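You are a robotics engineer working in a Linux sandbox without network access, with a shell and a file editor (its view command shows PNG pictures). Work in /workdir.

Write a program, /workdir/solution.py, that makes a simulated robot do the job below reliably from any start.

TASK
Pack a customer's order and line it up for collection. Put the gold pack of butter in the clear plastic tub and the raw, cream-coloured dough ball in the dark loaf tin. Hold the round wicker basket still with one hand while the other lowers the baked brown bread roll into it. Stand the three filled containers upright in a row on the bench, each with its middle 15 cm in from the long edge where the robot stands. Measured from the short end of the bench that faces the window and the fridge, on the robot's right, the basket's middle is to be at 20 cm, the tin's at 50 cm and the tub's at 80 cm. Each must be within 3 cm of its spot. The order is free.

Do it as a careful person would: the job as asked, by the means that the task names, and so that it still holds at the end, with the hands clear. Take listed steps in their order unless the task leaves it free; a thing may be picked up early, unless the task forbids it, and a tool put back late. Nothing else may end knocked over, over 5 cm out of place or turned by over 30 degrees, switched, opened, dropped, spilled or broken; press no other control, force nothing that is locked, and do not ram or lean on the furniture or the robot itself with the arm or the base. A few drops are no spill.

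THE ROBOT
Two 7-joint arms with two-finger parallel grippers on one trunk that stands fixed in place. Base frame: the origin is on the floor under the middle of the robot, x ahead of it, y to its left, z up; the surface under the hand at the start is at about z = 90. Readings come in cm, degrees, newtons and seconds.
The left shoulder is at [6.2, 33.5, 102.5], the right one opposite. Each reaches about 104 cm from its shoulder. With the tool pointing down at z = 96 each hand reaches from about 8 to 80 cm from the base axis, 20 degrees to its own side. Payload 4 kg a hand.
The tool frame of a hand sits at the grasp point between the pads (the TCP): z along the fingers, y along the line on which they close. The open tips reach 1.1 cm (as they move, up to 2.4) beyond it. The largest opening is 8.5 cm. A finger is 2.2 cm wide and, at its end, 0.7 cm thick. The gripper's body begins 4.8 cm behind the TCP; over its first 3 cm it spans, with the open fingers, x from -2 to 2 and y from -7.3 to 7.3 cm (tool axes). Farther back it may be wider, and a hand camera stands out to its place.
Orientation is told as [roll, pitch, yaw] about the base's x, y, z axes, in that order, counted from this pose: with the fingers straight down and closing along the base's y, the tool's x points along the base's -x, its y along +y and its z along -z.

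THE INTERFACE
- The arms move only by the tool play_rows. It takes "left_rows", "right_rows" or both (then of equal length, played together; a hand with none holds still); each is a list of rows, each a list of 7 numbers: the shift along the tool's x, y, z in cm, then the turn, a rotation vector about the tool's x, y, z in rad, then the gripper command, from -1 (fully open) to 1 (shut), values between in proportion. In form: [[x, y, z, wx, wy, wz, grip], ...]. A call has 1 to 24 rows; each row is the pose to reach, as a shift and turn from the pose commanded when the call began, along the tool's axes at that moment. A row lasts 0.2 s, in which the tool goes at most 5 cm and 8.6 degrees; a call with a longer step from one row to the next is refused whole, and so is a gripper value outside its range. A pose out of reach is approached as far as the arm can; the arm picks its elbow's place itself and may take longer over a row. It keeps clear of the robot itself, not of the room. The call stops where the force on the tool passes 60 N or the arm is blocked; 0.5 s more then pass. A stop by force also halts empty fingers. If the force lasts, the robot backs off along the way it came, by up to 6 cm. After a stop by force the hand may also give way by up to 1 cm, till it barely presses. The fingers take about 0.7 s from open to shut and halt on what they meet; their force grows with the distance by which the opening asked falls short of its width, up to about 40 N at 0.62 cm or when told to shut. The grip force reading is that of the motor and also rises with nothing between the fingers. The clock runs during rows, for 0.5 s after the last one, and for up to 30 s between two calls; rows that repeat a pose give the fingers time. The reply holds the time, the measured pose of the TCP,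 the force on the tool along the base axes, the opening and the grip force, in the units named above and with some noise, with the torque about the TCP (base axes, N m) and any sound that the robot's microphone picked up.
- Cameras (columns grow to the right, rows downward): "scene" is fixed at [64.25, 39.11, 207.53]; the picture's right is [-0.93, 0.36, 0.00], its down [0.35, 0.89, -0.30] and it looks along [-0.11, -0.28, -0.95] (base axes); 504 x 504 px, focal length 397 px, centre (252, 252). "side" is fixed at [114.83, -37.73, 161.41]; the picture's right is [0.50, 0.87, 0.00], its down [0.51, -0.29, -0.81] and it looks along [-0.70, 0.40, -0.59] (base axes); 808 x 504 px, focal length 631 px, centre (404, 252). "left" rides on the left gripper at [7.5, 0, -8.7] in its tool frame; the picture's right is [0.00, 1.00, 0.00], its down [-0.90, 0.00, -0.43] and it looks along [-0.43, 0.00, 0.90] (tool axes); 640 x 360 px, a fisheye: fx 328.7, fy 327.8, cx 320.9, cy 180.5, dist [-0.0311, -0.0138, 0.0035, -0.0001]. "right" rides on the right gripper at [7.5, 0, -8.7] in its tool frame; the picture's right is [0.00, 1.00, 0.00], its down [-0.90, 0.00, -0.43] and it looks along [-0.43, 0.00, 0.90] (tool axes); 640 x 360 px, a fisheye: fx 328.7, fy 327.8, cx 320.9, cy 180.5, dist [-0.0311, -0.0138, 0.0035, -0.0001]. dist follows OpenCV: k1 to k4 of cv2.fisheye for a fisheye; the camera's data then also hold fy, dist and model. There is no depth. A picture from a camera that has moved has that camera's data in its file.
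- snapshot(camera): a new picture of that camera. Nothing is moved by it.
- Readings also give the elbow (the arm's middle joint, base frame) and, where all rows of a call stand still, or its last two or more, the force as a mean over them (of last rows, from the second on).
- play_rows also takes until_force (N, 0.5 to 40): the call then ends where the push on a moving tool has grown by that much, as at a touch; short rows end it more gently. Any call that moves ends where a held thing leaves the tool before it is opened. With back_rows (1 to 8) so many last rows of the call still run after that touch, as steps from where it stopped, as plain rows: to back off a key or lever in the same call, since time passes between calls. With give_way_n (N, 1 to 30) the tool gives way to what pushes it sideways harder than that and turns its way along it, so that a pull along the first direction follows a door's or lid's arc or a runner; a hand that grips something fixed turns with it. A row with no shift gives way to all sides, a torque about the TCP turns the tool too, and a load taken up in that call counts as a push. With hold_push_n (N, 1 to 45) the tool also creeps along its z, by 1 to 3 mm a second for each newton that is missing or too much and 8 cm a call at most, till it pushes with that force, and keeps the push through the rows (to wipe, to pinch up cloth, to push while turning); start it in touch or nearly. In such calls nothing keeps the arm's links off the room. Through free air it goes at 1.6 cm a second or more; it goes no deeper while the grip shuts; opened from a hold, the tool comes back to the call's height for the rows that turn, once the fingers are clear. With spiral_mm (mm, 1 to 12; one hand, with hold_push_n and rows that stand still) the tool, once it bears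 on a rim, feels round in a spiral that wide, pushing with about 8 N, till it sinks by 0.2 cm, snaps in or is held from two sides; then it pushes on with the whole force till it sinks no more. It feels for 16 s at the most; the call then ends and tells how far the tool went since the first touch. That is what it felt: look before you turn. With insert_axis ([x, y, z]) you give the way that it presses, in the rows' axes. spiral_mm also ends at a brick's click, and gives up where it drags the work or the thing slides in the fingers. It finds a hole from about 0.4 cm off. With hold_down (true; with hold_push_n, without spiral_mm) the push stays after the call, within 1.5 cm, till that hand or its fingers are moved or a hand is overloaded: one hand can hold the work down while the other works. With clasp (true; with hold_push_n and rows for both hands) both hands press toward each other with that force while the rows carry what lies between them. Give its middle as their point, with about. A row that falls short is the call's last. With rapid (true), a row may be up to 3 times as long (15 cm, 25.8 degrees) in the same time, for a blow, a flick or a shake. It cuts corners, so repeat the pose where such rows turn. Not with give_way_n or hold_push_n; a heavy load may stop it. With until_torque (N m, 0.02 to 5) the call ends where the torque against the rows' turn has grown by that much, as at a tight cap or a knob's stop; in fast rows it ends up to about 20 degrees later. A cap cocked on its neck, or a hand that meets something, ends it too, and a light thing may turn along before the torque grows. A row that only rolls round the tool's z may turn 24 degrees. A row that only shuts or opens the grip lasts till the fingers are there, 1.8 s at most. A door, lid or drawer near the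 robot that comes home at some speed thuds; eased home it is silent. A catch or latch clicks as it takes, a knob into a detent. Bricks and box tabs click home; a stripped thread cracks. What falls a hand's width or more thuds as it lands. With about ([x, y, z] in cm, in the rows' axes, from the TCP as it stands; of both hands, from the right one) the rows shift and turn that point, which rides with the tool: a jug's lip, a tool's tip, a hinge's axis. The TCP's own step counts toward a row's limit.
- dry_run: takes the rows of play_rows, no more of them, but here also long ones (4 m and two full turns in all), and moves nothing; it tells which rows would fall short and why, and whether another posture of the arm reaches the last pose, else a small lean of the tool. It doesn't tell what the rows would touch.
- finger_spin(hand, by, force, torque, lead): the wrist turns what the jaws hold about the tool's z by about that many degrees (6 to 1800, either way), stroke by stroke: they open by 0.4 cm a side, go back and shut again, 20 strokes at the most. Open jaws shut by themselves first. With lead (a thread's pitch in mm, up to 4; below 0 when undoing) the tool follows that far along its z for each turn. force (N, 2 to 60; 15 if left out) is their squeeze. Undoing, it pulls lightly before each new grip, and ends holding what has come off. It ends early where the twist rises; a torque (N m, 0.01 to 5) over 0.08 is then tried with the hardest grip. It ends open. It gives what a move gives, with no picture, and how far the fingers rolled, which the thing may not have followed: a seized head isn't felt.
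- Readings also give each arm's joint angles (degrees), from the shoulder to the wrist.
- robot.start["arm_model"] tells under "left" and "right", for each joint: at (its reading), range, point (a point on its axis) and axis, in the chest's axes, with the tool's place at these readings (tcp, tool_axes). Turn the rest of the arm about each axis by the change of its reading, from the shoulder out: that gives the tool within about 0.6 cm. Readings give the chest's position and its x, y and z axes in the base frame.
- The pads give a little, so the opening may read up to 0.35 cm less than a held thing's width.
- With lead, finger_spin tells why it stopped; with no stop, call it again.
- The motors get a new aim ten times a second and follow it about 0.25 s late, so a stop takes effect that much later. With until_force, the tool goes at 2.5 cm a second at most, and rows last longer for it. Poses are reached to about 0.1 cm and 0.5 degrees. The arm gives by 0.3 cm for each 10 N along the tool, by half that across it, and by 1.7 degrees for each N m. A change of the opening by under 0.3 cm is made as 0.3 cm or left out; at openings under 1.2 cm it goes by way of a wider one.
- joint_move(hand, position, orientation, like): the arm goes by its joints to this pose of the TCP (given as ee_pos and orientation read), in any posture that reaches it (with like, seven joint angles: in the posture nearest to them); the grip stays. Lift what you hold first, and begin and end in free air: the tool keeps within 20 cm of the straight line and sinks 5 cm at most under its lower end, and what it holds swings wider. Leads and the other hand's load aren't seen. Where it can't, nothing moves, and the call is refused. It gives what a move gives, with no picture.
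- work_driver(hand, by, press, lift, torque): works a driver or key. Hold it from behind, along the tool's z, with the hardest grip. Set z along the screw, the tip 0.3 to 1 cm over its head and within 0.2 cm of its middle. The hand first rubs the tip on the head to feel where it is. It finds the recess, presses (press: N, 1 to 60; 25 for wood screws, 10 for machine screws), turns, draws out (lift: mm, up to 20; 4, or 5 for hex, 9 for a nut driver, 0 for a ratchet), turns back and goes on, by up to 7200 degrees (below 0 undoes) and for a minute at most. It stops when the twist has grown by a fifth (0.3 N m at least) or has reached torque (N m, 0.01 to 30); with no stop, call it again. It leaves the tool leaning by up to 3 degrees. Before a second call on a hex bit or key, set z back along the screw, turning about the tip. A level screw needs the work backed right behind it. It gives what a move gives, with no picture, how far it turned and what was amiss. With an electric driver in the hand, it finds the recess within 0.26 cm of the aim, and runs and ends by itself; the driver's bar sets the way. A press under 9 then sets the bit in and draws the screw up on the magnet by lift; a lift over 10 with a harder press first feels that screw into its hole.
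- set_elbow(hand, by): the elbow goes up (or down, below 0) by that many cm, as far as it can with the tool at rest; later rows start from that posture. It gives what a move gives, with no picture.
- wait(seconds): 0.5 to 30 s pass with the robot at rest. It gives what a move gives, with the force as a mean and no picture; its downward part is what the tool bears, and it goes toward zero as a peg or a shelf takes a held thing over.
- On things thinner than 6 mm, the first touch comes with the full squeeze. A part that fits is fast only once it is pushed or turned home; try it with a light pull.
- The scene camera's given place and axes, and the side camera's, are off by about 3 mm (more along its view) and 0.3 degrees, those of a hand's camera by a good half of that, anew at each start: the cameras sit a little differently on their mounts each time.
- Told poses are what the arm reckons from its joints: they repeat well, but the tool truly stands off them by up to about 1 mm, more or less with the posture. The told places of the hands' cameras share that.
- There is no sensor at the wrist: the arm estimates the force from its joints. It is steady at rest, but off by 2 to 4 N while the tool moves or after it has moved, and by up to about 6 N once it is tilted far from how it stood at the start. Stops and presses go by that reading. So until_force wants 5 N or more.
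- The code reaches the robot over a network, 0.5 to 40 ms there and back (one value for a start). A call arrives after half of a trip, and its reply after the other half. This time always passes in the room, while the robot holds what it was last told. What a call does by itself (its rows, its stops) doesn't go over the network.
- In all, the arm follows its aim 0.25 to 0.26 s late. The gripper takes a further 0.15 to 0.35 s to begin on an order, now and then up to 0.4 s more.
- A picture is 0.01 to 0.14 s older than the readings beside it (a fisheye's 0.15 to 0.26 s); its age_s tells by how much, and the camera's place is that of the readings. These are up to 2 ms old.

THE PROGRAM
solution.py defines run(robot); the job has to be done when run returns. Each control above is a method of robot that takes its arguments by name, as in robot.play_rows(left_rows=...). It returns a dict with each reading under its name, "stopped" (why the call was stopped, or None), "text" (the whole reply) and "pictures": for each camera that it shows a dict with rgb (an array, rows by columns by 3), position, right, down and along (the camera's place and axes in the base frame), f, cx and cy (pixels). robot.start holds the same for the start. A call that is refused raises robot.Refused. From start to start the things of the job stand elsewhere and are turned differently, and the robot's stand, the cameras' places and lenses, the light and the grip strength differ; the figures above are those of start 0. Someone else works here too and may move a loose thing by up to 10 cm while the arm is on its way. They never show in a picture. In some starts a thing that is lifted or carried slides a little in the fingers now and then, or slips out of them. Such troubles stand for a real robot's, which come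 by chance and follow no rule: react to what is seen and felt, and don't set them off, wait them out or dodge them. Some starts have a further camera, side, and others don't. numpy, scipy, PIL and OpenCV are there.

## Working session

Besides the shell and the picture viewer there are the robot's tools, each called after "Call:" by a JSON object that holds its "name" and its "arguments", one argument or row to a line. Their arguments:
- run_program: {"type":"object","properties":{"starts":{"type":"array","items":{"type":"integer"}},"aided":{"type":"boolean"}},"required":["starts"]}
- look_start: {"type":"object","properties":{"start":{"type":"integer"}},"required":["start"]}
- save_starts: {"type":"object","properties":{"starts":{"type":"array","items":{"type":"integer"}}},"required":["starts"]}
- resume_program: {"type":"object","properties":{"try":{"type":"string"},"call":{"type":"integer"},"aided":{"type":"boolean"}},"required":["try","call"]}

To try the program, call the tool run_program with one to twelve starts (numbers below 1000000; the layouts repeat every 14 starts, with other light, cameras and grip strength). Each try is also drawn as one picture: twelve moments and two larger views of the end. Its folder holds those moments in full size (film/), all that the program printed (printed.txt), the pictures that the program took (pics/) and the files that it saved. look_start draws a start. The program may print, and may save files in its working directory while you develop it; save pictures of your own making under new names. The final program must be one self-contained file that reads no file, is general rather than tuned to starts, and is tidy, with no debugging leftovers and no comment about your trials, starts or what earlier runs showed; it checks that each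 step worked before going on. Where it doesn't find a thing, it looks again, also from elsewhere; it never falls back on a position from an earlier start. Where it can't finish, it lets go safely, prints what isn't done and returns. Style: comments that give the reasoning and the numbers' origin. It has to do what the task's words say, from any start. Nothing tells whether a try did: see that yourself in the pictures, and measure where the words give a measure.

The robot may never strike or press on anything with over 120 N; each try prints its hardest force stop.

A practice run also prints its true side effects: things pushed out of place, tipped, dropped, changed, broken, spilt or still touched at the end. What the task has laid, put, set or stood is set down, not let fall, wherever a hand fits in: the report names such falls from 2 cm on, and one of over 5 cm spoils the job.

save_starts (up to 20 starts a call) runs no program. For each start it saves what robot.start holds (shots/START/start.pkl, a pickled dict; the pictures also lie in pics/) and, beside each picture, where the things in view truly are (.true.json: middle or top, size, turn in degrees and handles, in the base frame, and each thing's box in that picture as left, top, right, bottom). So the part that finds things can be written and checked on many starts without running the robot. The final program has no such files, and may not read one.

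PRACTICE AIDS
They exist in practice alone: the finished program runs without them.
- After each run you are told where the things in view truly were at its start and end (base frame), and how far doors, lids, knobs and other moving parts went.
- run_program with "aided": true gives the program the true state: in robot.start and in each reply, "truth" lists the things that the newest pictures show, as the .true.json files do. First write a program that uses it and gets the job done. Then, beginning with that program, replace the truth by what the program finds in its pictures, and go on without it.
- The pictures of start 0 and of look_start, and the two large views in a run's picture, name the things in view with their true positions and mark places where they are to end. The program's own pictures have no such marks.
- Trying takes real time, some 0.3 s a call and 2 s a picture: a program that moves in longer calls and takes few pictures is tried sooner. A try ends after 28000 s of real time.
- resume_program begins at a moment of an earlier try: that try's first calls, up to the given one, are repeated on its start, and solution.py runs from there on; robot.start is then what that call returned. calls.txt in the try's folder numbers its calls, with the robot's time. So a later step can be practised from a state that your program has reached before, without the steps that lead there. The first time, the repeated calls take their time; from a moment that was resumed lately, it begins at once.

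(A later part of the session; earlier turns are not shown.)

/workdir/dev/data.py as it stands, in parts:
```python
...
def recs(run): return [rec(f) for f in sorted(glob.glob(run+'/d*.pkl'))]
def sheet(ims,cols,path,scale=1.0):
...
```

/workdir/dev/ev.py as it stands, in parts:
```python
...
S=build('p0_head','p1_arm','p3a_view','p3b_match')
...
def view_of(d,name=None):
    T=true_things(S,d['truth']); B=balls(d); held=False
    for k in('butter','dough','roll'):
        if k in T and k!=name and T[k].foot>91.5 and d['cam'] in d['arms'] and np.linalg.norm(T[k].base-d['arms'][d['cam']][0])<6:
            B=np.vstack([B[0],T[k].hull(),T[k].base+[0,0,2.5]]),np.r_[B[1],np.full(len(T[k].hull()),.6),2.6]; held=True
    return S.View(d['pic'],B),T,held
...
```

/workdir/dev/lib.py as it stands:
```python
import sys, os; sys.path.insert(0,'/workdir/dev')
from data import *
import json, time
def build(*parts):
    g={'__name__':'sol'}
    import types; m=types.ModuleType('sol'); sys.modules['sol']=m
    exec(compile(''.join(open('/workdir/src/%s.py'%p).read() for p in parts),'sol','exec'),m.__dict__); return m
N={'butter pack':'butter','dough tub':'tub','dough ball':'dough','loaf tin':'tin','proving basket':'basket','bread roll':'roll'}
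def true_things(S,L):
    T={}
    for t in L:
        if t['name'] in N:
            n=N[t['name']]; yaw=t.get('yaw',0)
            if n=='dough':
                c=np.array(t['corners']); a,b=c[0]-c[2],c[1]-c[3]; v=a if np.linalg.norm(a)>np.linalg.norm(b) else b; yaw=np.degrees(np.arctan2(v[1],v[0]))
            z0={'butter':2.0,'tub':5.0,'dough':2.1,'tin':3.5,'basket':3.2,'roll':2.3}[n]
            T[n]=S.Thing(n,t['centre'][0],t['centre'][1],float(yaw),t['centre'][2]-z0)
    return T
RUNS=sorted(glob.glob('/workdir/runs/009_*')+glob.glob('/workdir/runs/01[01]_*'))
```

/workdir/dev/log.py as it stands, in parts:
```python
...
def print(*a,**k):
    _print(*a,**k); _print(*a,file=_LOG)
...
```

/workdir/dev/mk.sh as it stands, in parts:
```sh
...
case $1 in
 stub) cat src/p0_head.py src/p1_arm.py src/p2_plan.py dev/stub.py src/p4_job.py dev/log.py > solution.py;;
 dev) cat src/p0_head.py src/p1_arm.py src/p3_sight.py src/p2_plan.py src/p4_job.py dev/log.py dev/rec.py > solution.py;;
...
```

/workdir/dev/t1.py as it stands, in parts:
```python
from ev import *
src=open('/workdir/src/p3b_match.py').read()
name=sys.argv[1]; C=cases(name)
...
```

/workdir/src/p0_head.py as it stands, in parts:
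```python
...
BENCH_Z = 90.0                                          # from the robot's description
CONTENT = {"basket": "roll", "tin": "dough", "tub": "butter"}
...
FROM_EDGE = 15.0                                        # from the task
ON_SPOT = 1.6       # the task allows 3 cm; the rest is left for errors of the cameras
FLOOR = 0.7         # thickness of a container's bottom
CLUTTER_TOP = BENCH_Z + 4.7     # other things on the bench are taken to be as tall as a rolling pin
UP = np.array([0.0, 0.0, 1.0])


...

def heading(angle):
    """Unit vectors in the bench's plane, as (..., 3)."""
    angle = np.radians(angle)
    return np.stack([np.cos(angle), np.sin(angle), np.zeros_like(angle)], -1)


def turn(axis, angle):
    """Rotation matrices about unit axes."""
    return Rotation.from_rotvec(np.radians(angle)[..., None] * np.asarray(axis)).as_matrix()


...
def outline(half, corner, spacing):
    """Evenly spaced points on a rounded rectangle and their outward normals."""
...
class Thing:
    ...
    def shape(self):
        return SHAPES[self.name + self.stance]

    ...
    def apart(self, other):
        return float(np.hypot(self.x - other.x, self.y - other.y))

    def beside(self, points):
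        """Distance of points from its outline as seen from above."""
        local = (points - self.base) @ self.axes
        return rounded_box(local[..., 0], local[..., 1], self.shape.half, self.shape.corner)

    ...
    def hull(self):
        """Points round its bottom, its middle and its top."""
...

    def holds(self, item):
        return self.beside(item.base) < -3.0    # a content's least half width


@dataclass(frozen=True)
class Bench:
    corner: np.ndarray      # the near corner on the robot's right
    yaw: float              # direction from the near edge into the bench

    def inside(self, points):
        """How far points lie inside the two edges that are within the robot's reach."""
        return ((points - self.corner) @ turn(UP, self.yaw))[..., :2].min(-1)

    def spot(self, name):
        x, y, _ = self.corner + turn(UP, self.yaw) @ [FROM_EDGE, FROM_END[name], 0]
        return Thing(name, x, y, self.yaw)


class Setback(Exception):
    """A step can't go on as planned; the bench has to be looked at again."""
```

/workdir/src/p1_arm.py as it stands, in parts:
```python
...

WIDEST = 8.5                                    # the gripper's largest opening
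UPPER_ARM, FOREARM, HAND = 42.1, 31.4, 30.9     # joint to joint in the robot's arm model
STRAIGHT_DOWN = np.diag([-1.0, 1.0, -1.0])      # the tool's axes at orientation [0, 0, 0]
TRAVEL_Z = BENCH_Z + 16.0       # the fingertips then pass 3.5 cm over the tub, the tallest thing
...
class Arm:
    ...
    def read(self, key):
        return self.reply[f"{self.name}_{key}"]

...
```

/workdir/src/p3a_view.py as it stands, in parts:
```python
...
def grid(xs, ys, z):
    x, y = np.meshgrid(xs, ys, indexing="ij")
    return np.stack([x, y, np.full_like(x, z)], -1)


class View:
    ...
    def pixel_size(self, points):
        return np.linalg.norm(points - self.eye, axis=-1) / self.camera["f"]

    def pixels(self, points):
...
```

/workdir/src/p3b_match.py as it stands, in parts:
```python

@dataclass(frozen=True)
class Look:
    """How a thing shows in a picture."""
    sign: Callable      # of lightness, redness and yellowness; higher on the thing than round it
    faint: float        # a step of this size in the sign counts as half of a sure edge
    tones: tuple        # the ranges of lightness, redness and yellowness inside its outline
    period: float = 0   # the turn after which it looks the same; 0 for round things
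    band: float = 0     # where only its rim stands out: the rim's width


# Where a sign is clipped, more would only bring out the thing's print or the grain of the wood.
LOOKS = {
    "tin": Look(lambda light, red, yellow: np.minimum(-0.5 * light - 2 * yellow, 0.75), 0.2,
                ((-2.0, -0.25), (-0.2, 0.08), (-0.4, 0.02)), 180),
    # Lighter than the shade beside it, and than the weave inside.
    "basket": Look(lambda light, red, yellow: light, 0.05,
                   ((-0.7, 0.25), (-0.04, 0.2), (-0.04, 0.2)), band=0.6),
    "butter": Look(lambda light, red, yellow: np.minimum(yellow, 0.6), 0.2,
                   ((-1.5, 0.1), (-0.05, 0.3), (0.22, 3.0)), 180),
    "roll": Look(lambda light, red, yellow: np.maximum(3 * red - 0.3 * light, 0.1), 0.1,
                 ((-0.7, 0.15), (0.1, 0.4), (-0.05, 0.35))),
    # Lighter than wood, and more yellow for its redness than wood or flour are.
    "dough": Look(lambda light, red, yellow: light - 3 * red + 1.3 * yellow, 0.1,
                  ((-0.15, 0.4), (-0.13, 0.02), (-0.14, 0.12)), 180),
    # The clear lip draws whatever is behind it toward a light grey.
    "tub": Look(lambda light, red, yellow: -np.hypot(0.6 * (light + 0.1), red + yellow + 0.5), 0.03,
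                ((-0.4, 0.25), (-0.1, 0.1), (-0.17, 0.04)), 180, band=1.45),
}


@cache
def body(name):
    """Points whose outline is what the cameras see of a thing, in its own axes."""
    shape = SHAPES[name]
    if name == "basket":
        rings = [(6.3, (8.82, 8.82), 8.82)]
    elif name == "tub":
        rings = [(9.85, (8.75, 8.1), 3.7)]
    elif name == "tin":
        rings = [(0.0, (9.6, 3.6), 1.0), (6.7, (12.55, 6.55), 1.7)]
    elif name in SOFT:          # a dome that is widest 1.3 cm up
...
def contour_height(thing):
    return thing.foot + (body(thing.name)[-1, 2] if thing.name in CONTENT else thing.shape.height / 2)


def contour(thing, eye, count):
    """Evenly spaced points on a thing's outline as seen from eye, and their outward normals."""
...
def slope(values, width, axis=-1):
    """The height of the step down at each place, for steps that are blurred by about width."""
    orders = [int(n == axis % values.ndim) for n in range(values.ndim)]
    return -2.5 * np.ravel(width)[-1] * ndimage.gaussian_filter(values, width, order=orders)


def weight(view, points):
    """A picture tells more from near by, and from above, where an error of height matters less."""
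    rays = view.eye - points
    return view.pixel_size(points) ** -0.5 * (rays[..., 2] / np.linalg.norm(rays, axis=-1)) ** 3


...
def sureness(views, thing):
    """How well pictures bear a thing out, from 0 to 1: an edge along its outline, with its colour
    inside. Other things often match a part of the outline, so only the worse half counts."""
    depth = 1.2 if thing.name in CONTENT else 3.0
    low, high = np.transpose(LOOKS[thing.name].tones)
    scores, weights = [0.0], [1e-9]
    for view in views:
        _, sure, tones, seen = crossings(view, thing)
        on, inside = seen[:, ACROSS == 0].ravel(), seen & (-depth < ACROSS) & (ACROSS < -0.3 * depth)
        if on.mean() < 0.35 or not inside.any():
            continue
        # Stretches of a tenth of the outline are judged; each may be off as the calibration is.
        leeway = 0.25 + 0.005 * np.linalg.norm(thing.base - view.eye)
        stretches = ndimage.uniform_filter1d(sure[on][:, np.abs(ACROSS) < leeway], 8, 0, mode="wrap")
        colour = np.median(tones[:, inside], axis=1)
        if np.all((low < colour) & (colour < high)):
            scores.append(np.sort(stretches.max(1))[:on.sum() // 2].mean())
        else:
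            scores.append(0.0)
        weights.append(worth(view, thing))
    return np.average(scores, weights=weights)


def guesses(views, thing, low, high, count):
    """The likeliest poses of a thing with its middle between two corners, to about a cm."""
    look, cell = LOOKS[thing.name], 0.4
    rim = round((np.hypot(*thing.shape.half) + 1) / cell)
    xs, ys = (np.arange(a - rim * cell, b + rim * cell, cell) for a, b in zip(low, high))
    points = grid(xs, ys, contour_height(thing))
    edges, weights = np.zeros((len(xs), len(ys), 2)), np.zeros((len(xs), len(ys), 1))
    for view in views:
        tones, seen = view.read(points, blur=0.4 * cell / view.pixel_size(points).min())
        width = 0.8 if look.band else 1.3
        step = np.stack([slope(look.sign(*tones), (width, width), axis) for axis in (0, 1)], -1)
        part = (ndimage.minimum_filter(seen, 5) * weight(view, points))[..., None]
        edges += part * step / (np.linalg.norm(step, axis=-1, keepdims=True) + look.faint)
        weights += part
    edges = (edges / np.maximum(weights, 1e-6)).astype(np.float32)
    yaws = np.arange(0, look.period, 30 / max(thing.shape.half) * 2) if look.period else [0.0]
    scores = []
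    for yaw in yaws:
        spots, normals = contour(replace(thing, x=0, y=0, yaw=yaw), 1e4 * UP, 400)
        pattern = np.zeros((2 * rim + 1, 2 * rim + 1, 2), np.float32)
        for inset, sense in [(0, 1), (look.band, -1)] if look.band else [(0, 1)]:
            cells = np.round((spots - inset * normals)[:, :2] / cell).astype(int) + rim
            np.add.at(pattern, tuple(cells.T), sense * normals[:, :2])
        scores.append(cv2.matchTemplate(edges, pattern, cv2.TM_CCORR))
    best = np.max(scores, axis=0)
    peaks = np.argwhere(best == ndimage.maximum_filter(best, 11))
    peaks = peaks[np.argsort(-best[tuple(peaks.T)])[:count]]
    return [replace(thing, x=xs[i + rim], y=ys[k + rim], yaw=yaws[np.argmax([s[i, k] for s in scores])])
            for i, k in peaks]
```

```bash
cd /workdir && python3 - <<'E'
s=open('src/p0_head.py').read()
a=s.index('@dataclass(frozen=True)\nclass Shape'); b=s.index('def heading')
s=s[:a]+'''@dataclass(frozen=True)
class Shape:
    """A thing's measured body: a rectangle with rounded corners, drawn up to its height."""
    half: tuple         # half length and half width
    corner: float       # radius of the corners
    height: float
    gape: float         # the opening of the fingers to come down on it,
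    squeeze: float      # the one that is asked for to hold it,
    release: float      # and the one to let it go
    wall: float = 0.0   # containers: thickness at the rim
    flare: float = 0.0  # containers: slope of the wall
    pinch: float = 0.0  # containers: lean of the fingers at which it hangs level from its rim
    dome: float = 0.0   # soft things: radius by which the upper edge is rounded

    @property
    def held(self):
        """The opening while it is held."""
        return self.wall or self.squeeze


SHAPES = {
    # A container is pinched by its rim, with 1.15 cm between the rim and each open pad.
    "basket": Shape((8.8, 8.8), 8.8, 6.3, 3.1, 0.0, 3.1, wall=0.8, flare=15, pinch=15),
    "tub": Shape((8.8, 8.1), 3.0, 10.0, 4.0, 0.0, 4.0, wall=1.7, flare=8, pinch=8),
    # The tin's rolled rim is a hinge between the pads; it stops sagging where the outer
    # fingertip meets the wall, some 10 degrees beyond the wall's own slope.
    "tin": Shape((12.5, 6.5), 1.5, 7.0, 3.3, 0.0, 3.3, wall=1.0, flare=13, pinch=22),
    # 0.4 cm less than its width gives about 20 N, eight times its weight. Opened any wider than
    # this to let it go, the finger links would jam in the tub.
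    "butter": Shape((5.0, 3.1), 0.2, 4.0, 8.0, 5.8, 6.8),
    "butter on its side": Shape((5.0, 2.0), 0.2, 6.2, 6.5, 3.6, 4.8),   # as it may land if it slips
    "butter on its end": Shape((3.1, 2.0), 0.2, 10.0, 6.5, 3.6, 4.8),
    # These squeezes stay under the 7 N that dent soft food. Dough yields, so it needs more.
    "roll": Shape((4.45, 4.45), 4.45, 5.4, WIDEST, 6.6, WIDEST, dome=3.0),
    "dough": Shape((4.7, 4.2), 4.2, 4.8, WIDEST, 6.0, WIDEST, dome=2.5),
}
SOFT = ("roll", "dough")


'''+s[b:]
s=s.replace('''UP = np.array([0.0, 0.0, 1.0])
''','''WIDEST = 8.5        # the gripper's largest opening
UP = np.array([0.0, 0.0, 1.0])
''')
s=s.replace('''    def holds(self, item):
        return self.beside(item.base) < -3.0    # a content's least half width

''','''    def holds(self, item):
        return self.name in CONTENT and self.beside(item.base) < -2.5   # its wall and a bit

    def overlaps(self, other, gap):
        return min(self.beside(other.hull()).min(), other.beside(self.base)) < gap

    def differs(self, other):
        """Whether their outlines lie further apart than errors of the cameras explain."""
        points = outline(other.shape.half, other.shape.corner, 1.0)[0]
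        gaps = self.beside(other.base + points @ other.axes[:, :2].T)
        return self.stance != other.stance or np.sqrt(np.mean(gaps ** 2)) > 1.1


def rearranged(things, moved):
    """The things by name once one of them has moved, together with whatever lies in it."""
    old, result = things.get(moved.name, moved), {**things, moved.name: moved}
    for item in things.values():
        if item.name not in CONTENT and old.holds(item):
            x, y, _ = moved.base + moved.axes @ old.axes.T @ (item.base - old.base)
            result[item.name] = replace(item, x=x, y=y, yaw=item.yaw + moved.yaw - old.yaw)
    return result

''')
open('src/p0_head.py','w').write(s)

s=open('src/p1_arm.py').read()
s=s.replace("WIDEST = 8.5                                    # the gripper's largest opening\n","")
open('src/p1_arm.py','w').write(s)

s=open('src/p3b_match.py').read()
a=s.index('@dataclass(frozen=True)\nclass Look'); b=s.index('@cache')
s=s[:a]+'''@dataclass(frozen=True)
class Look:
    """How a thing shows in a picture; the numbers are measured from pictures of it."""
    sign: Callable      # of lightness, redness and yellowness; higher on the thing than round it
    faint: float        # a step of this size in the sign counts as half of a sure edge
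    tones: tuple        # the ranges of lightness, redness and yellowness inside its outline
    least: float        # the sureness from which on it counts as seen
    period: float = 0   # the turn after which it looks the same; 0 for round things
    band: float = 0     # where only its rim stands out: the rim's width


# Where a sign is cut off, more would only bring out the thing's print or the grain of the wood.
LOOKS = {
    "tin": Look(lambda light, red, yellow: np.minimum(-0.5 * light - 2 * yellow, 0.75), 0.2,
                ((-2.0, -0.25), (-0.2, 0.08), (-0.4, 0.02)), 0.2, 180),
    # Its rim is lighter than the shade beside it, and than the weave inside.
    "basket": Look(lambda light, red, yellow: light, 0.05,
                   ((-0.7, 0.25), (-0.04, 0.2), (-0.04, 0.2)), 0.3, band=0.6),
    # The clear lip draws whatever is behind it toward a light grey.
    "tub": Look(lambda light, red, yellow: -np.hypot(0.6 * (light + 0.1), red + yellow + 0.5), 0.03,
                ((-0.4, 0.25), (-0.1, 0.1), (-0.17, 0.04)), 0.22, 180, band=1.45),
    "butter": Look(lambda light, red, yellow: np.minimum(yellow, 0.6), 0.2,
                   ((-1.5, 0.25), (-0.08, 0.3), (0.2, 3.0)), 0.22, 180),
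    "roll": Look(lambda light, red, yellow: np.maximum(3 * red - 0.3 * light, 0.1), 0.1,
                 ((-0.7, 0.15), (0.1, 0.4), (-0.05, 0.35)), 0.3),
    # Lighter than wood, and more yellow for its redness than wood or flour are.
    "dough": Look(lambda light, red, yellow: light - 3 * red + 1.3 * yellow, 0.1,
                  ((-0.2, 0.4), (-0.13, 0.02), (-0.14, 0.12)), 0.35, 180),
}


'''+s[b:]
s=s.replace("    return np.average(scores, weights=weights)","    # Glare can hide a thing from one camera, so the pictures that do show it count for more.\n    return np.sqrt(np.average(np.maximum(scores, 0) ** 2, weights=weights))")
a=s.index('def guesses')
s=s[:a]+'''def edge_map(views, points, sign, faint, width):
    """How sure a downward edge of a sign is along x and y, at each point of a square grid."""
    cell = points[1, 0, 0] - points[0, 0, 0]
    edges, weights = 0.0, 1e-6
    for view in views:
        tones, seen = view.read(points, blur=0.4 * cell / view.pixel_size(points).min())
        step = np.stack([slope(sign(*tones), (width, width), axis) for axis in (0, 1)], -1)
        part = (ndimage.minimum_filter(seen, 5) * weight(view, points))[..., None]
        edges = edges + part * step / (np.linalg.norm(step, axis=-1, keepdims=True) + faint)
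        weights = weights + part
    return (edges / weights).astype(np.float32)


def guesses(views, thing, low, high):
    """The four likeliest poses of a thing with its middle between two corners, to about a cm."""
    look, cell = LOOKS[thing.name], 0.4
    rim = round((np.hypot(*thing.shape.half) + 1) / cell)
    xs, ys = (np.arange(a - rim * cell, b + rim * cell, cell) for a, b in zip(low, high))
    edges = edge_map(views, grid(xs, ys, contour_height(thing)), look.sign, look.faint,
                     0.8 if look.band else 1.3)
    yaws = np.arange(0, look.period, 60 / thing.shape.half[0]) if look.period else [0.0]
    scores = []
    for yaw in yaws:
        spots, normals = contour(replace(thing, x=0, y=0, yaw=yaw), 1e4 * UP, 400)
        pattern = np.zeros((2 * rim + 1, 2 * rim + 1, 2), np.float32)
        for inset, sense in [(0, 1), (look.band, -1)] if look.band else [(0, 1)]:
            cells = np.round((spots - inset * normals)[:, :2] / cell).astype(int) + rim
            np.add.at(pattern, tuple(cells.T), sense * normals[:, :2])
        scores.append(cv2.matchTemplate(edges, pattern, cv2.TM_CCORR))
    best, which = np.max(scores, axis=0), np.argmax(scores, axis=0)
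    peaks = np.argwhere(best == ndimage.maximum_filter(best, 11))
    peaks = peaks[np.argsort(-best[tuple(peaks.T)])[:4]]
    return [replace(thing, x=xs[i + rim], y=ys[k + rim], yaw=yaws[which[i, k]]) for i, k in peaks]


def find_bench(views):
    """The two straight edges, at a right angle, where light wood ends toward the robot and toward
    its right. None if they don't show."""
    cell = 0.25
    points = grid(np.arange(5, 90, cell), np.arange(-90, 60, cell), BENCH_Z)
    edges = edge_map(views, points, lambda light, red, yellow: np.clip(light + yellow, -0.8, -0.05),
                     0.2, 1.3)
    found = []
    for yaw in np.arange(-15, 15.1, 0.25):
        axes = turn(UP, yaw)[:2, :2]
        offsets = np.round((points[..., :2] @ axes + 150) / cell).astype(int)
        rising = -edges @ axes
        # For each line square to an axis: the length of sure edge that lies on it.
        lengths = [ndimage.gaussian_filter1d(
            np.bincount(offsets[..., n].ravel(), rising[..., n].ravel()), 1.0) * cell for n in (0, 1)]
        corner = axes @ [length.argmax() * cell - 150 for length in lengths]
        found.append(([length.max() for length in lengths], Bench(np.r_[corner, BENCH_Z], yaw)))
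    lengths, bench = max(found, key=lambda each: sum(each[0]))
    return bench if min(lengths) > 10 else None     # more than the edge of any loose thing gives


class Clutter:
    """A map of what else lies on the bench: whatever has the colour of neither wood nor flour."""
    CELL = 0.5

    def __init__(self):
        self.points = grid(np.arange(0, 110, self.CELL), np.arange(-90, 100, self.CELL), BENCH_Z + 1)
        self.taken = np.zeros(self.points.shape[:2], bool)
        self.gaps = None

    def cells(self, points):
        return (points - self.points[0, 0])[..., :2] / self.CELL

    def covered(self, things, eye):
        """Which cells the things hide from an eye, with 1.5 cm more for errors and shade."""
        mask = np.zeros(self.taken.shape, np.uint8)
        for thing in things:
            rays = thing.hull() - eye
            cells = self.cells(eye + rays * (self.points[0, 0, 2] - eye[2]) / rays[:, 2:])
            cv2.fillConvexPoly(mask, cv2.convexHull(np.round(cells[:, ::-1]).astype(np.int32)), 1)
        return ndimage.binary_dilation(mask, iterations=round(1.5 / self.CELL))

    def update(self, views, things, bench):
        votes, weights = 0.0, 0.0
        for view in views:
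            blur = 0.5 * self.CELL / view.pixel_size(self.points).min()
            (light, red, yellow), seen = view.read(self.points, blur)
            part = (seen & ~self.covered(things, view.eye)) * weight(view, self.points)
            # Steel and plastic are dark for their yellowness, as shade isn't; turned wood is red.
            votes = votes + part * ((light + 3 * yellow < -0.7) | (red - 0.1 * light > 0.16))
            weights = weights + part
        self.taken = np.where(weights > 0.5, votes > 0.55 * weights, self.taken)
        self.taken &= (bench.inside(self.points) > 2) & ~self.covered(things, 1e4 * UP)
        solid = ndimage.binary_opening(self.taken, np.ones((3, 3)))
        solid[-1, -1] = True        # a far corner, so that a bare bench has distances too
        self.gaps = self.CELL * (ndimage.distance_transform_edt(~solid) - 0.5)

    def distance(self, points):
        return ndimage.map_coordinates(self.gaps, np.moveaxis(self.cells(points), -1, 0),
                                       order=1, mode="nearest")


'''
open('src/p3b_match.py','w').write(s)
E
cat > dev/b2.py <<'E'
from ev import *
ims=[]
for run in RUNS:
    R=recs(run); k=[i for i,d in enumerate(R) if d['tag']=='update'][0]; ds=R[:k+1]
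    V=[view_of(d)[0] for d in ds]; T=true_things(S,ds[-1]['truth']); t=time.time()
    b=S.find_bench(V); t1=time.time(); c=ds[0]['bench']
    print(run[14:],b.corner[:2],np.round(b.corner-c,2)[:2],b.yaw,'spot err',[round(b.spot(n).apart(S.Bench(np.round(c),0.).spot(n)),2) for n in S.CONTENT],'%.1fs'%(t1-t))
    C=S.Clutter(); C.update(V,T.values(),b)
    v=V[-1]; im=cv2.remap(ds[-1]['pic']['rgb'],v.pixels(C.points).astype(np.float32),None,cv2.INTER_LINEAR)
    m=C.gaps<0; e=m&~cv2.erode(m.astype(np.uint8),np.ones((3,3),np.uint8)).astype(bool); im[e]=(255,0,255); ims.append(im[30:,30:])
sheet(ims[:16],4,'/workdir/tmp/a.png',1.4)
E
python3 dev/b2.py
```

```text
009_start1 [ 25.   -60.75] [0.   0.25] 0.0 spot err [0.25, 0.25, 0.25] 0.8s
010_start12 [ 25.25 -50.5 ] [0.25 0.5 ] 0.0 spot err [0.56, 0.56, 0.56] 0.7s
010_start13 [ 29.52 -55.51] [-0.48  0.49] -0.5 spot err [0.47, 0.36, 0.42] 0.7s
010_start2 [ 35.25 -56.  ] [0.25 0.  ] 0.0 spot err [0.25, 0.25, 0.25] 0.9s
010_start7 [ 35.  -60.5] [0.  0.5] 0.0 spot err [0.5, 0.5, 0.5] 0.6s
010_start8 [ 25.25 -55.75] [0.25 0.25] 0.0 spot err [0.35, 0.35, 0.35] 0.8s
010_start9 [ 29.99 -60.63] [-0.01  0.37] -0.25 spot err [0.31, 0.36, 0.45] 0.8s
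011_start10 [ 24.75 -56.  ] [-0.25  0.  ] 0.0 spot err [0.25, 0.25, 0.25] 0.9s
011_start11 [ 25.  -55.5] [0.  0.5] 0.0 spot err [0.5, 0.5, 0.5] 1.0s
011_start14 [ 24.75 -50.5 ] [-0.25  0.5 ] 0.0 spot err [0.56, 0.56, 0.56] 0.8s
011_start22 [ 24.75 -55.5 ] [-0.25  0.5 ] 0.0 spot err [0.56, 0.56, 0.56] 0.8s
011_start23 [ 29.73 -60.88] [-0.27  0.12] -0.25 spot err [0.19, 0.07, 0.1] 0.9s
011_start3 [ 29.52 -55.26] [-0.48  0.74] -0.5 spot err [0.68, 0.61, 0.64] 0.7s
011_start35 [ 35.  -60.5] [0.  0.5] 0.0 spot err [0.5, 0.5, 0.5] 1.0s
011_start4 [ 30.25 -55.5 ] [0.25 0.5 ] 0.0 spot err [0.56, 0.56, 0.56] 0.8s
011_start47 [ 35.25 -61.  ] [0.25 0.  ] 0.0 spot err [0.25, 0.25, 0.25] 0.7s
011_start5 [ 35.26 -60.6 ] [0.26 0.4 ] 0.25 spot err [0.5, 0.47, 0.48] 0.9s
011_start59 [ 29.77 -55.26] [-0.23  0.74] -0.5 spot err [0.61, 0.64, 0.76] 0.8s
011_start6 [ 29.76 -55.38] [-0.24  0.62] -0.25 spot err [0.58, 0.55, 0.56] 0.9s
```

View /workdir/tmp/a.png

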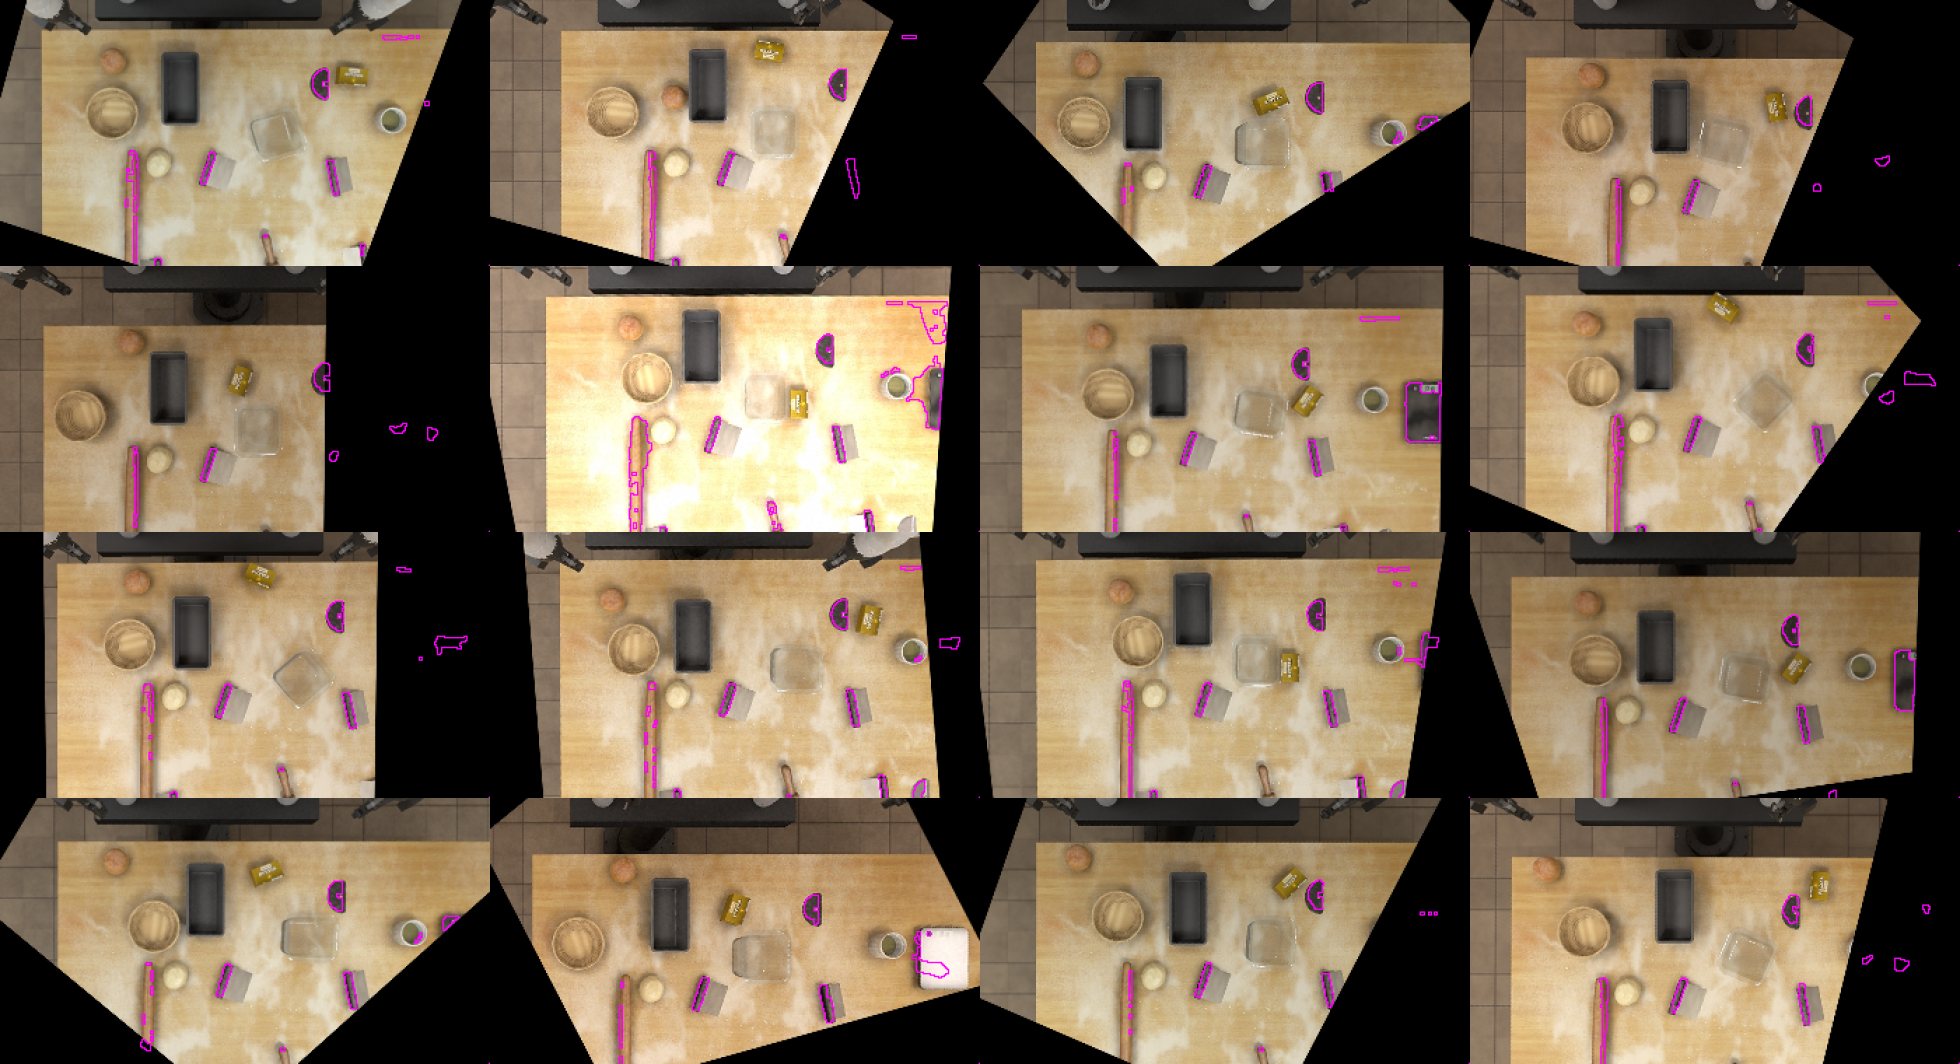

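```bash
cd /workdir && cat > dev/b3.py <<'E'
from ev import *
from scipy import ndimage
ims=[]
for run in [RUNS[i] for i in (0,5,11,13)]:
    R=recs(run); k=[i for i,d in enumerate(R) if d['tag']=='update'][0]; ds=R[:k+1]
    V=[view_of(d)[0] for d in ds]; T=true_things(S,ds[-1]['truth']); C=S.Clutter()
    F=0;W=1e-6
    for v in V:
        t,s=v.read(C.points,0.5*.5/v.pixel_size(C.points).min()); p=s*S.weight(v,C.points)**2*~C.covered(T.values(),v.eye); F=F+p*t; W=W+p
    l,r,y=F/W
    f=lambda a,k:np.clip(128+k*a,0,255).astype(np.uint8)[30:,30:]
    med=lambda a:a-ndimage.median_filter(a[::4,::4],13).repeat(4,0).repeat(4,1)[:a.shape[0],:a.shape[1]]
    ims+=[f(med(l),300),f(med(l+1.5*y),300),f(med(r-.4*y),1200),f(med(r-.4*y-.1*l),900)]
sheet(ims,4,'/workdir/tmp/a.png',1.4)
E
python3 dev/b3.py
```

```text
(no output)
```

View /workdir/tmp/a.png

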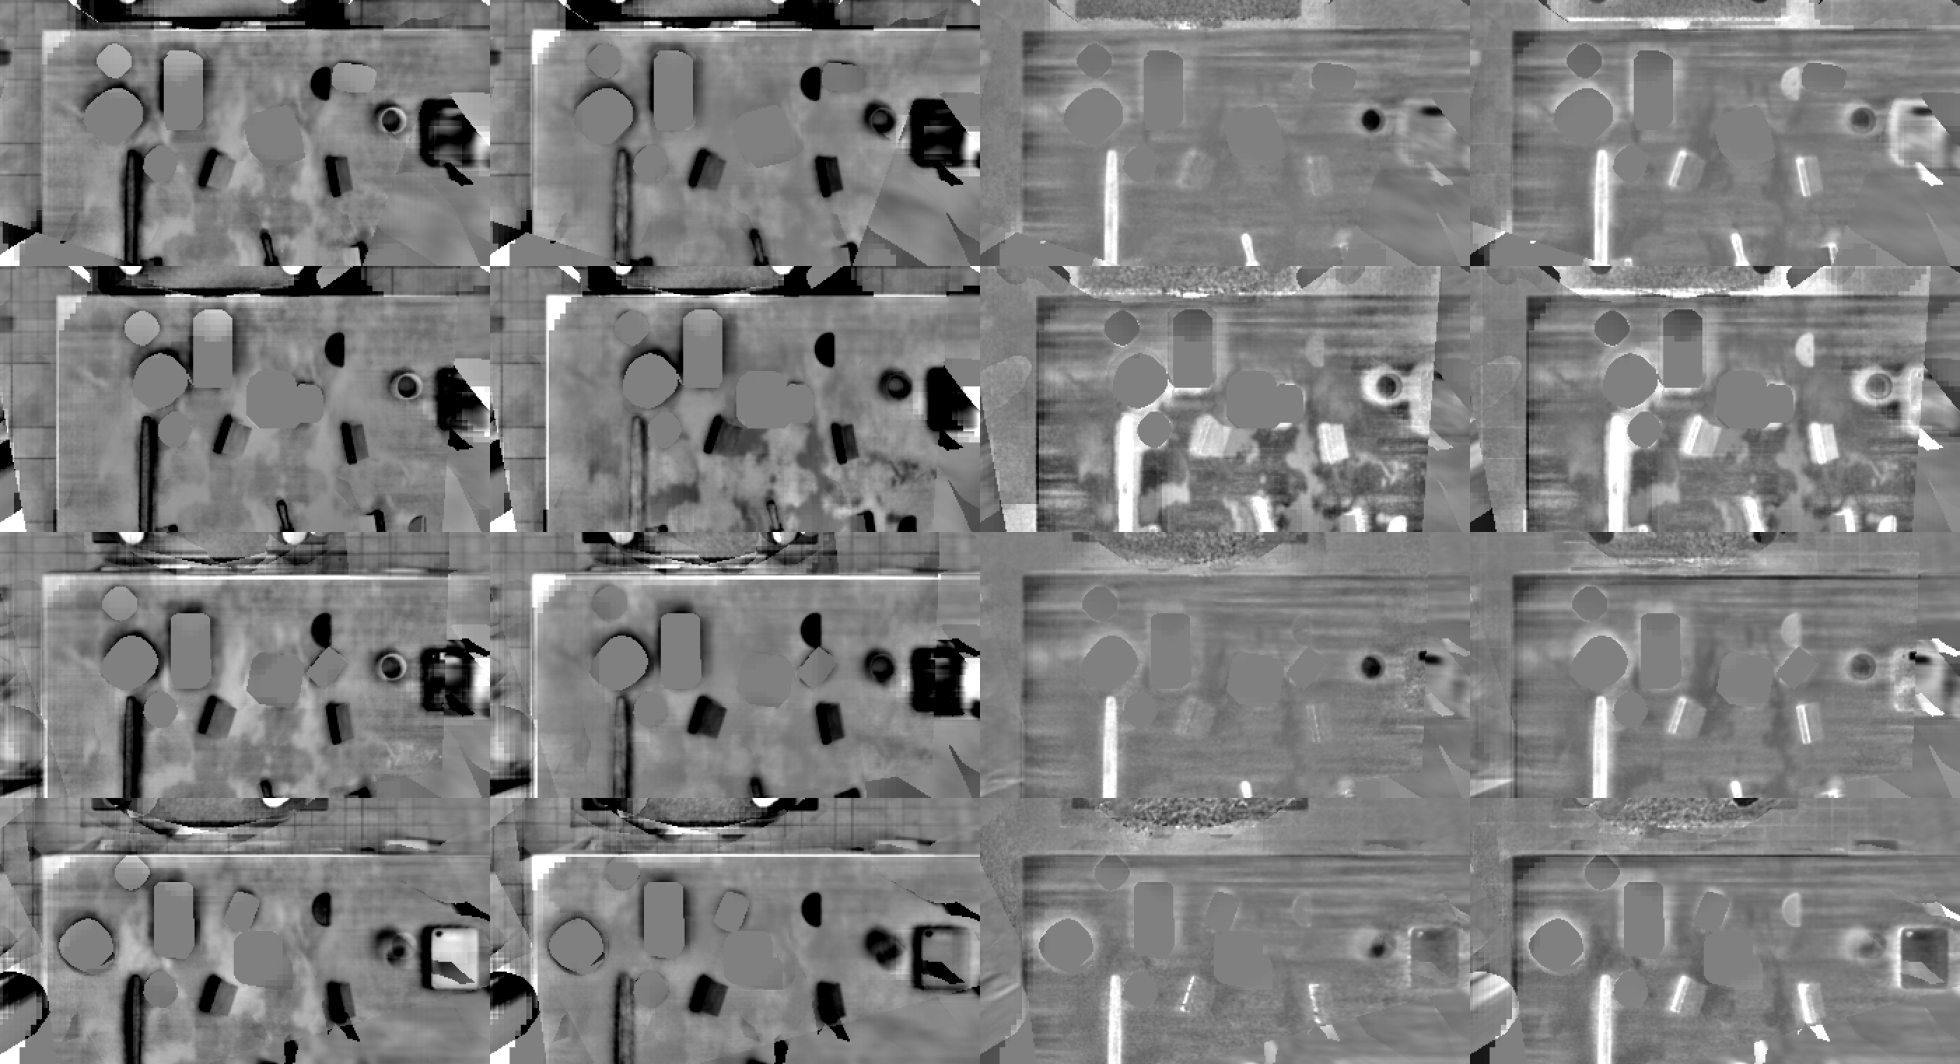

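```bash
cd /workdir && python3 - <<'E'
s=open('src/p3b_match.py').read()
a=s.index('class Clutter')
s=s[:a]+'''class Clutter:
    """A map of what else lies on the bench: whatever is duller than the wood and flour near it."""
    CELL = 0.5

    def __init__(self):
        self.points = grid(np.arange(0, 110, self.CELL), np.arange(-90, 100, self.CELL), BENCH_Z + 1)
        self.tone = np.zeros(self.points.shape[:2])
        self.gaps = None

    def cells(self, points):
        return (points - self.points[0, 0])[..., :2] / self.CELL

    def covered(self, things, eye):
        """Which cells the things hide from an eye, or darken: the opaque containers by 3 cm."""
        mask = np.zeros(self.tone.shape, np.uint8)
        for thing in things:
            rays = thing.hull() - eye
            cells = self.cells(eye + rays * (self.points[0, 0, 2] - eye[2]) / rays[:, 2:])
            loop = cv2.convexHull(np.round(cells[:, ::-1]).astype(np.int32))
            cv2.fillConvexPoly(mask, loop, 1)
            cv2.polylines(mask, [loop], True, 1, round((6 if thing.name in OPAQUE else 3) / self.CELL))
        return mask > 0

    def update(self, views, things, bench):
        sums, weights = 0.0, 1e-9
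        for view in views:
            blur = 0.5 * self.CELL / view.pixel_size(self.points).min()
            (light, _, yellow), seen = view.read(self.points, blur)
            part = (seen & ~self.covered(things, view.eye)) * weight(view, self.points) ** 2
            sums, weights = sums + part * (light + yellow), weights + part
        # Cells that are seen only at a flat angle keep what is known of them.
        self.tone = np.where(weights > 0.3, sums / weights, self.tone)
        self.tone[(bench.inside(self.points) < 2) | self.covered(things, 1e4 * UP)] = 0
        near = ndimage.median_filter(self.tone[::4, ::4], 13).repeat(4, 0).repeat(4, 1)    # 26 cm
        taken = ndimage.binary_opening(self.tone < near - 0.22, np.ones((3, 3)))
        taken[-1, -1] = True        # a far corner, so that a bare bench has distances too
        self.gaps = self.CELL * (ndimage.distance_transform_edt(~taken) - 0.5)

    def distance(self, points):
        return ndimage.map_coordinates(self.gaps, np.moveaxis(self.cells(points), -1, 0),
                                       order=1, mode="nearest")


'''
open('src/p3b_match.py','w').write(s)
s=open('src/p0_head.py').read()
s=s.replace('SOFT = ("roll", "dough")\n','SOFT = ("roll", "dough")\nOPAQUE = ("tin", "basket")\n').replace("ON_SPOT = 1.6 ","ON_SPOT = 1.5 ")
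open('src/p0_head.py','w').write(s)
E
python3 dev/b2.py >/dev/null
```

```text
(no output)
```

View /workdir/tmp/a.png

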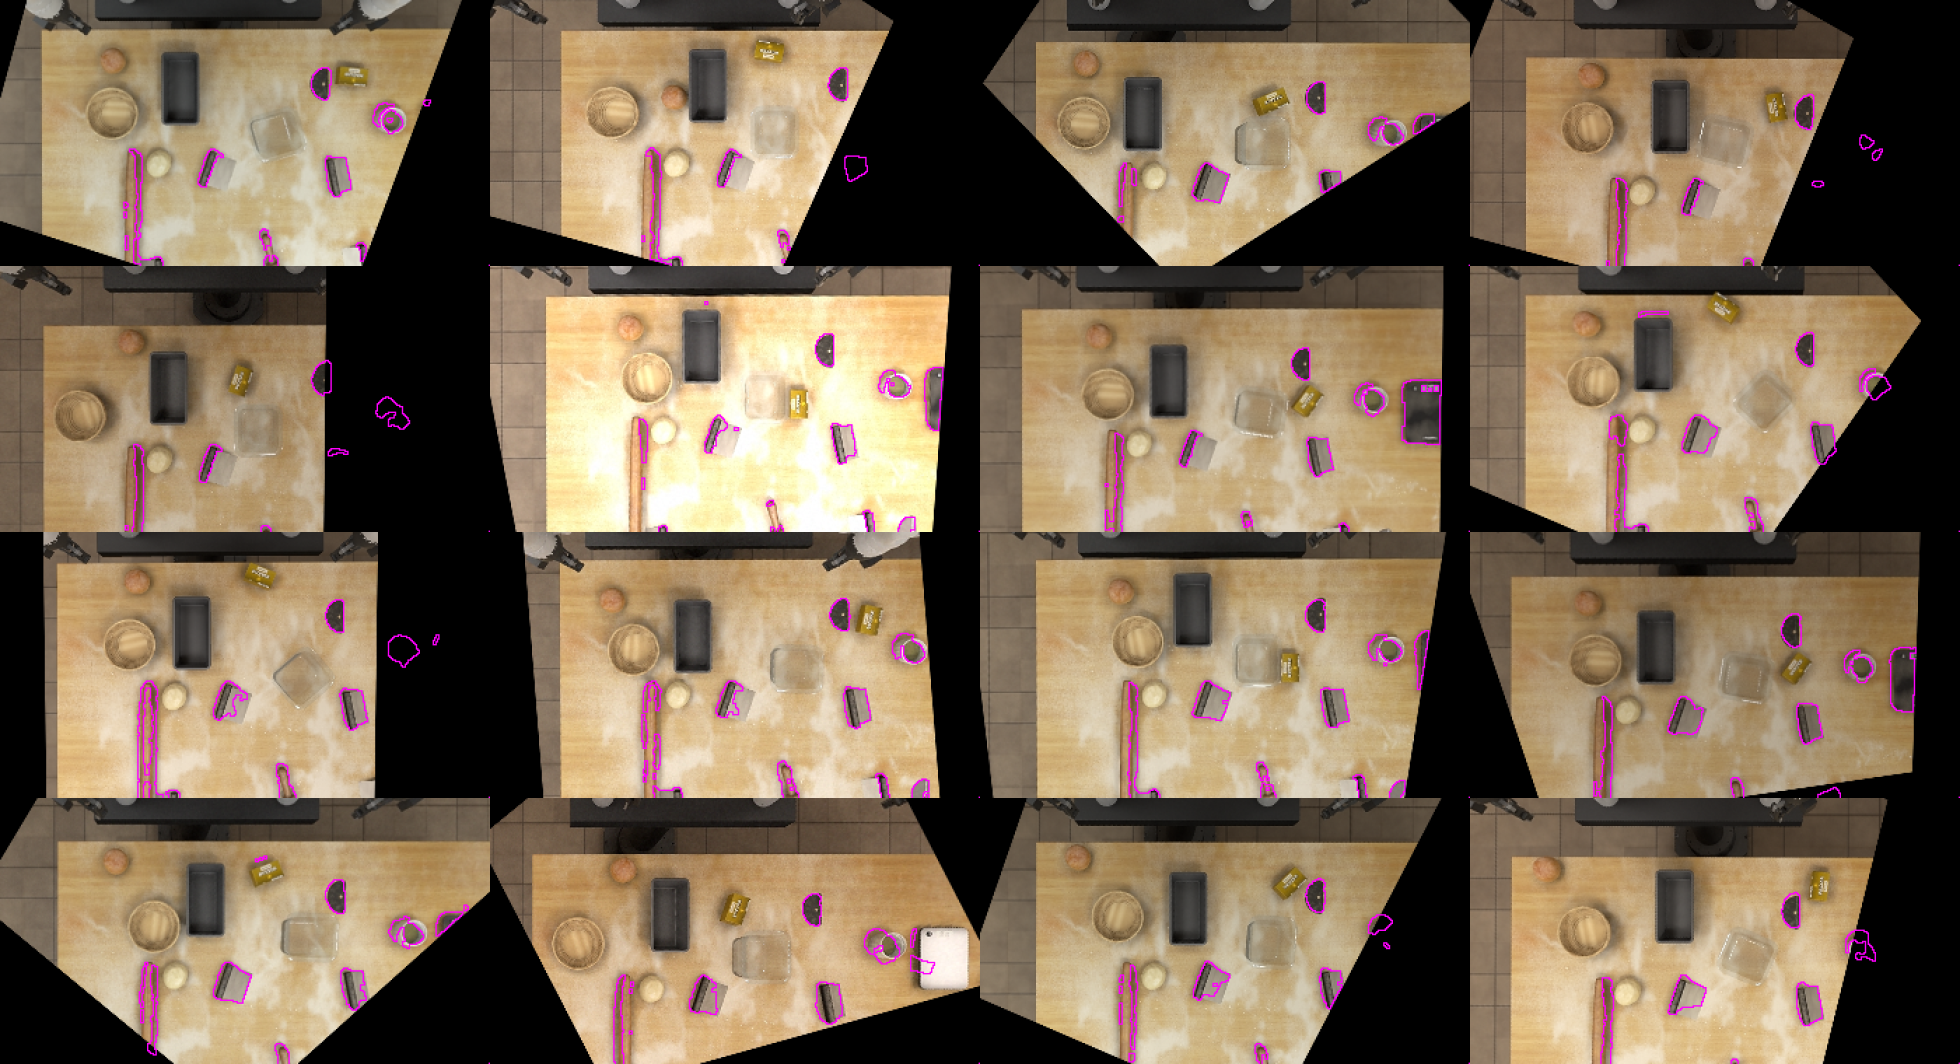

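```bash
cd /workdir && python3 - <<'E'
s=open('src/p3b_match.py').read()
a=s.index('class Clutter')
s=s[:a]+'''class Clutter:
    """A map of what else lies on the bench: whatever is duller than the wood and flour near it."""
    CELL = 0.5

    def __init__(self):
        self.points = grid(np.arange(0, 110, self.CELL), np.arange(-90, 100, self.CELL), BENCH_Z + 1)
        self.tone = np.full(self.points.shape[:2], np.nan)
        self.contrast = np.zeros_like(self.tone)

    def cells(self, points):
        return (points - self.points[0, 0])[..., :2] / self.CELL

    def covered(self, things, eye):
        """Which cells the things hide from an eye, with 1.5 cm more for errors of their places."""
        mask = np.zeros(self.tone.shape, np.uint8)
        for thing in things:
            rays = thing.hull() - eye
            cells = self.cells(eye + rays * (self.points[0, 0, 2] - eye[2]) / rays[:, 2:])
            cv2.fillConvexPoly(mask, cv2.convexHull(np.round(cells[:, ::-1]).astype(np.int32)), 1)
        return ndimage.binary_dilation(mask, iterations=round(1.5 / self.CELL))

    def update(self, views, things, bench):
        sums, weights = 0.0, 1e-9
        for view in views:
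            blur = 0.5 * self.CELL / view.pixel_size(self.points).min()
            (light, red, yellow), seen = view.read(self.points, blur)
            part = (seen & ~self.covered(things, view.eye)) * weight(view, self.points) ** 2
            # Steel and plastic are less yellow than the bench, turned wood is more red.
            sums, weights = sums + part * (light + yellow - red), weights + part
        # Cells that are seen only at a flat angle keep what is known of them.
        self.tone = np.where(weights > 0.3, sums / weights, self.tone)
        self.tone[(bench.inside(self.points) < 2) | self.covered(things, 1e4 * UP)] = np.nan
        near = ndimage.generic_filter(self.tone[::4, ::4], lambda tones: np.median(
            np.r_[0, tones[~np.isnan(tones)]]), 13).repeat(4, 0).repeat(4, 1)       # over 26 cm
        # A thing's shade fades over a few cm, and is deeper beside the tall opaque containers.
        shade = sum((0.9 if thing.name in OPAQUE else 0.35)
                    * np.exp(-np.maximum(thing.beside(self.points), 0) / 2.5) for thing in things)
        self.contrast = near - self.tone - shade

    def distances(self, contrast):
        """A function that tells how far points are from clutter of at least this contrast."""
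        taken = ndimage.binary_opening(self.contrast > contrast, np.ones((3, 3)))
        taken[-1, -1] = True        # a far corner, so that a bare bench has distances too
        gaps = self.CELL * (ndimage.distance_transform_edt(~taken) - 0.5)
        return lambda points: ndimage.map_coordinates(gaps, np.moveaxis(self.cells(points), -1, 0),
                                                      order=1, mode="nearest")


'''
open('src/p3b_match.py','w').write(s)
s=open('dev/b2.py').read().replace("m=C.gaps<0","m=C.distances(.2)(C.points)<0").replace("ims[:16]","ims[3:]")
open('dev/b2.py','w').write(s)
E
time python3 dev/b2.py >/dev/null
```

```text
real	0m29.847s
user	0m28.484s
sys	0m0.696s
```

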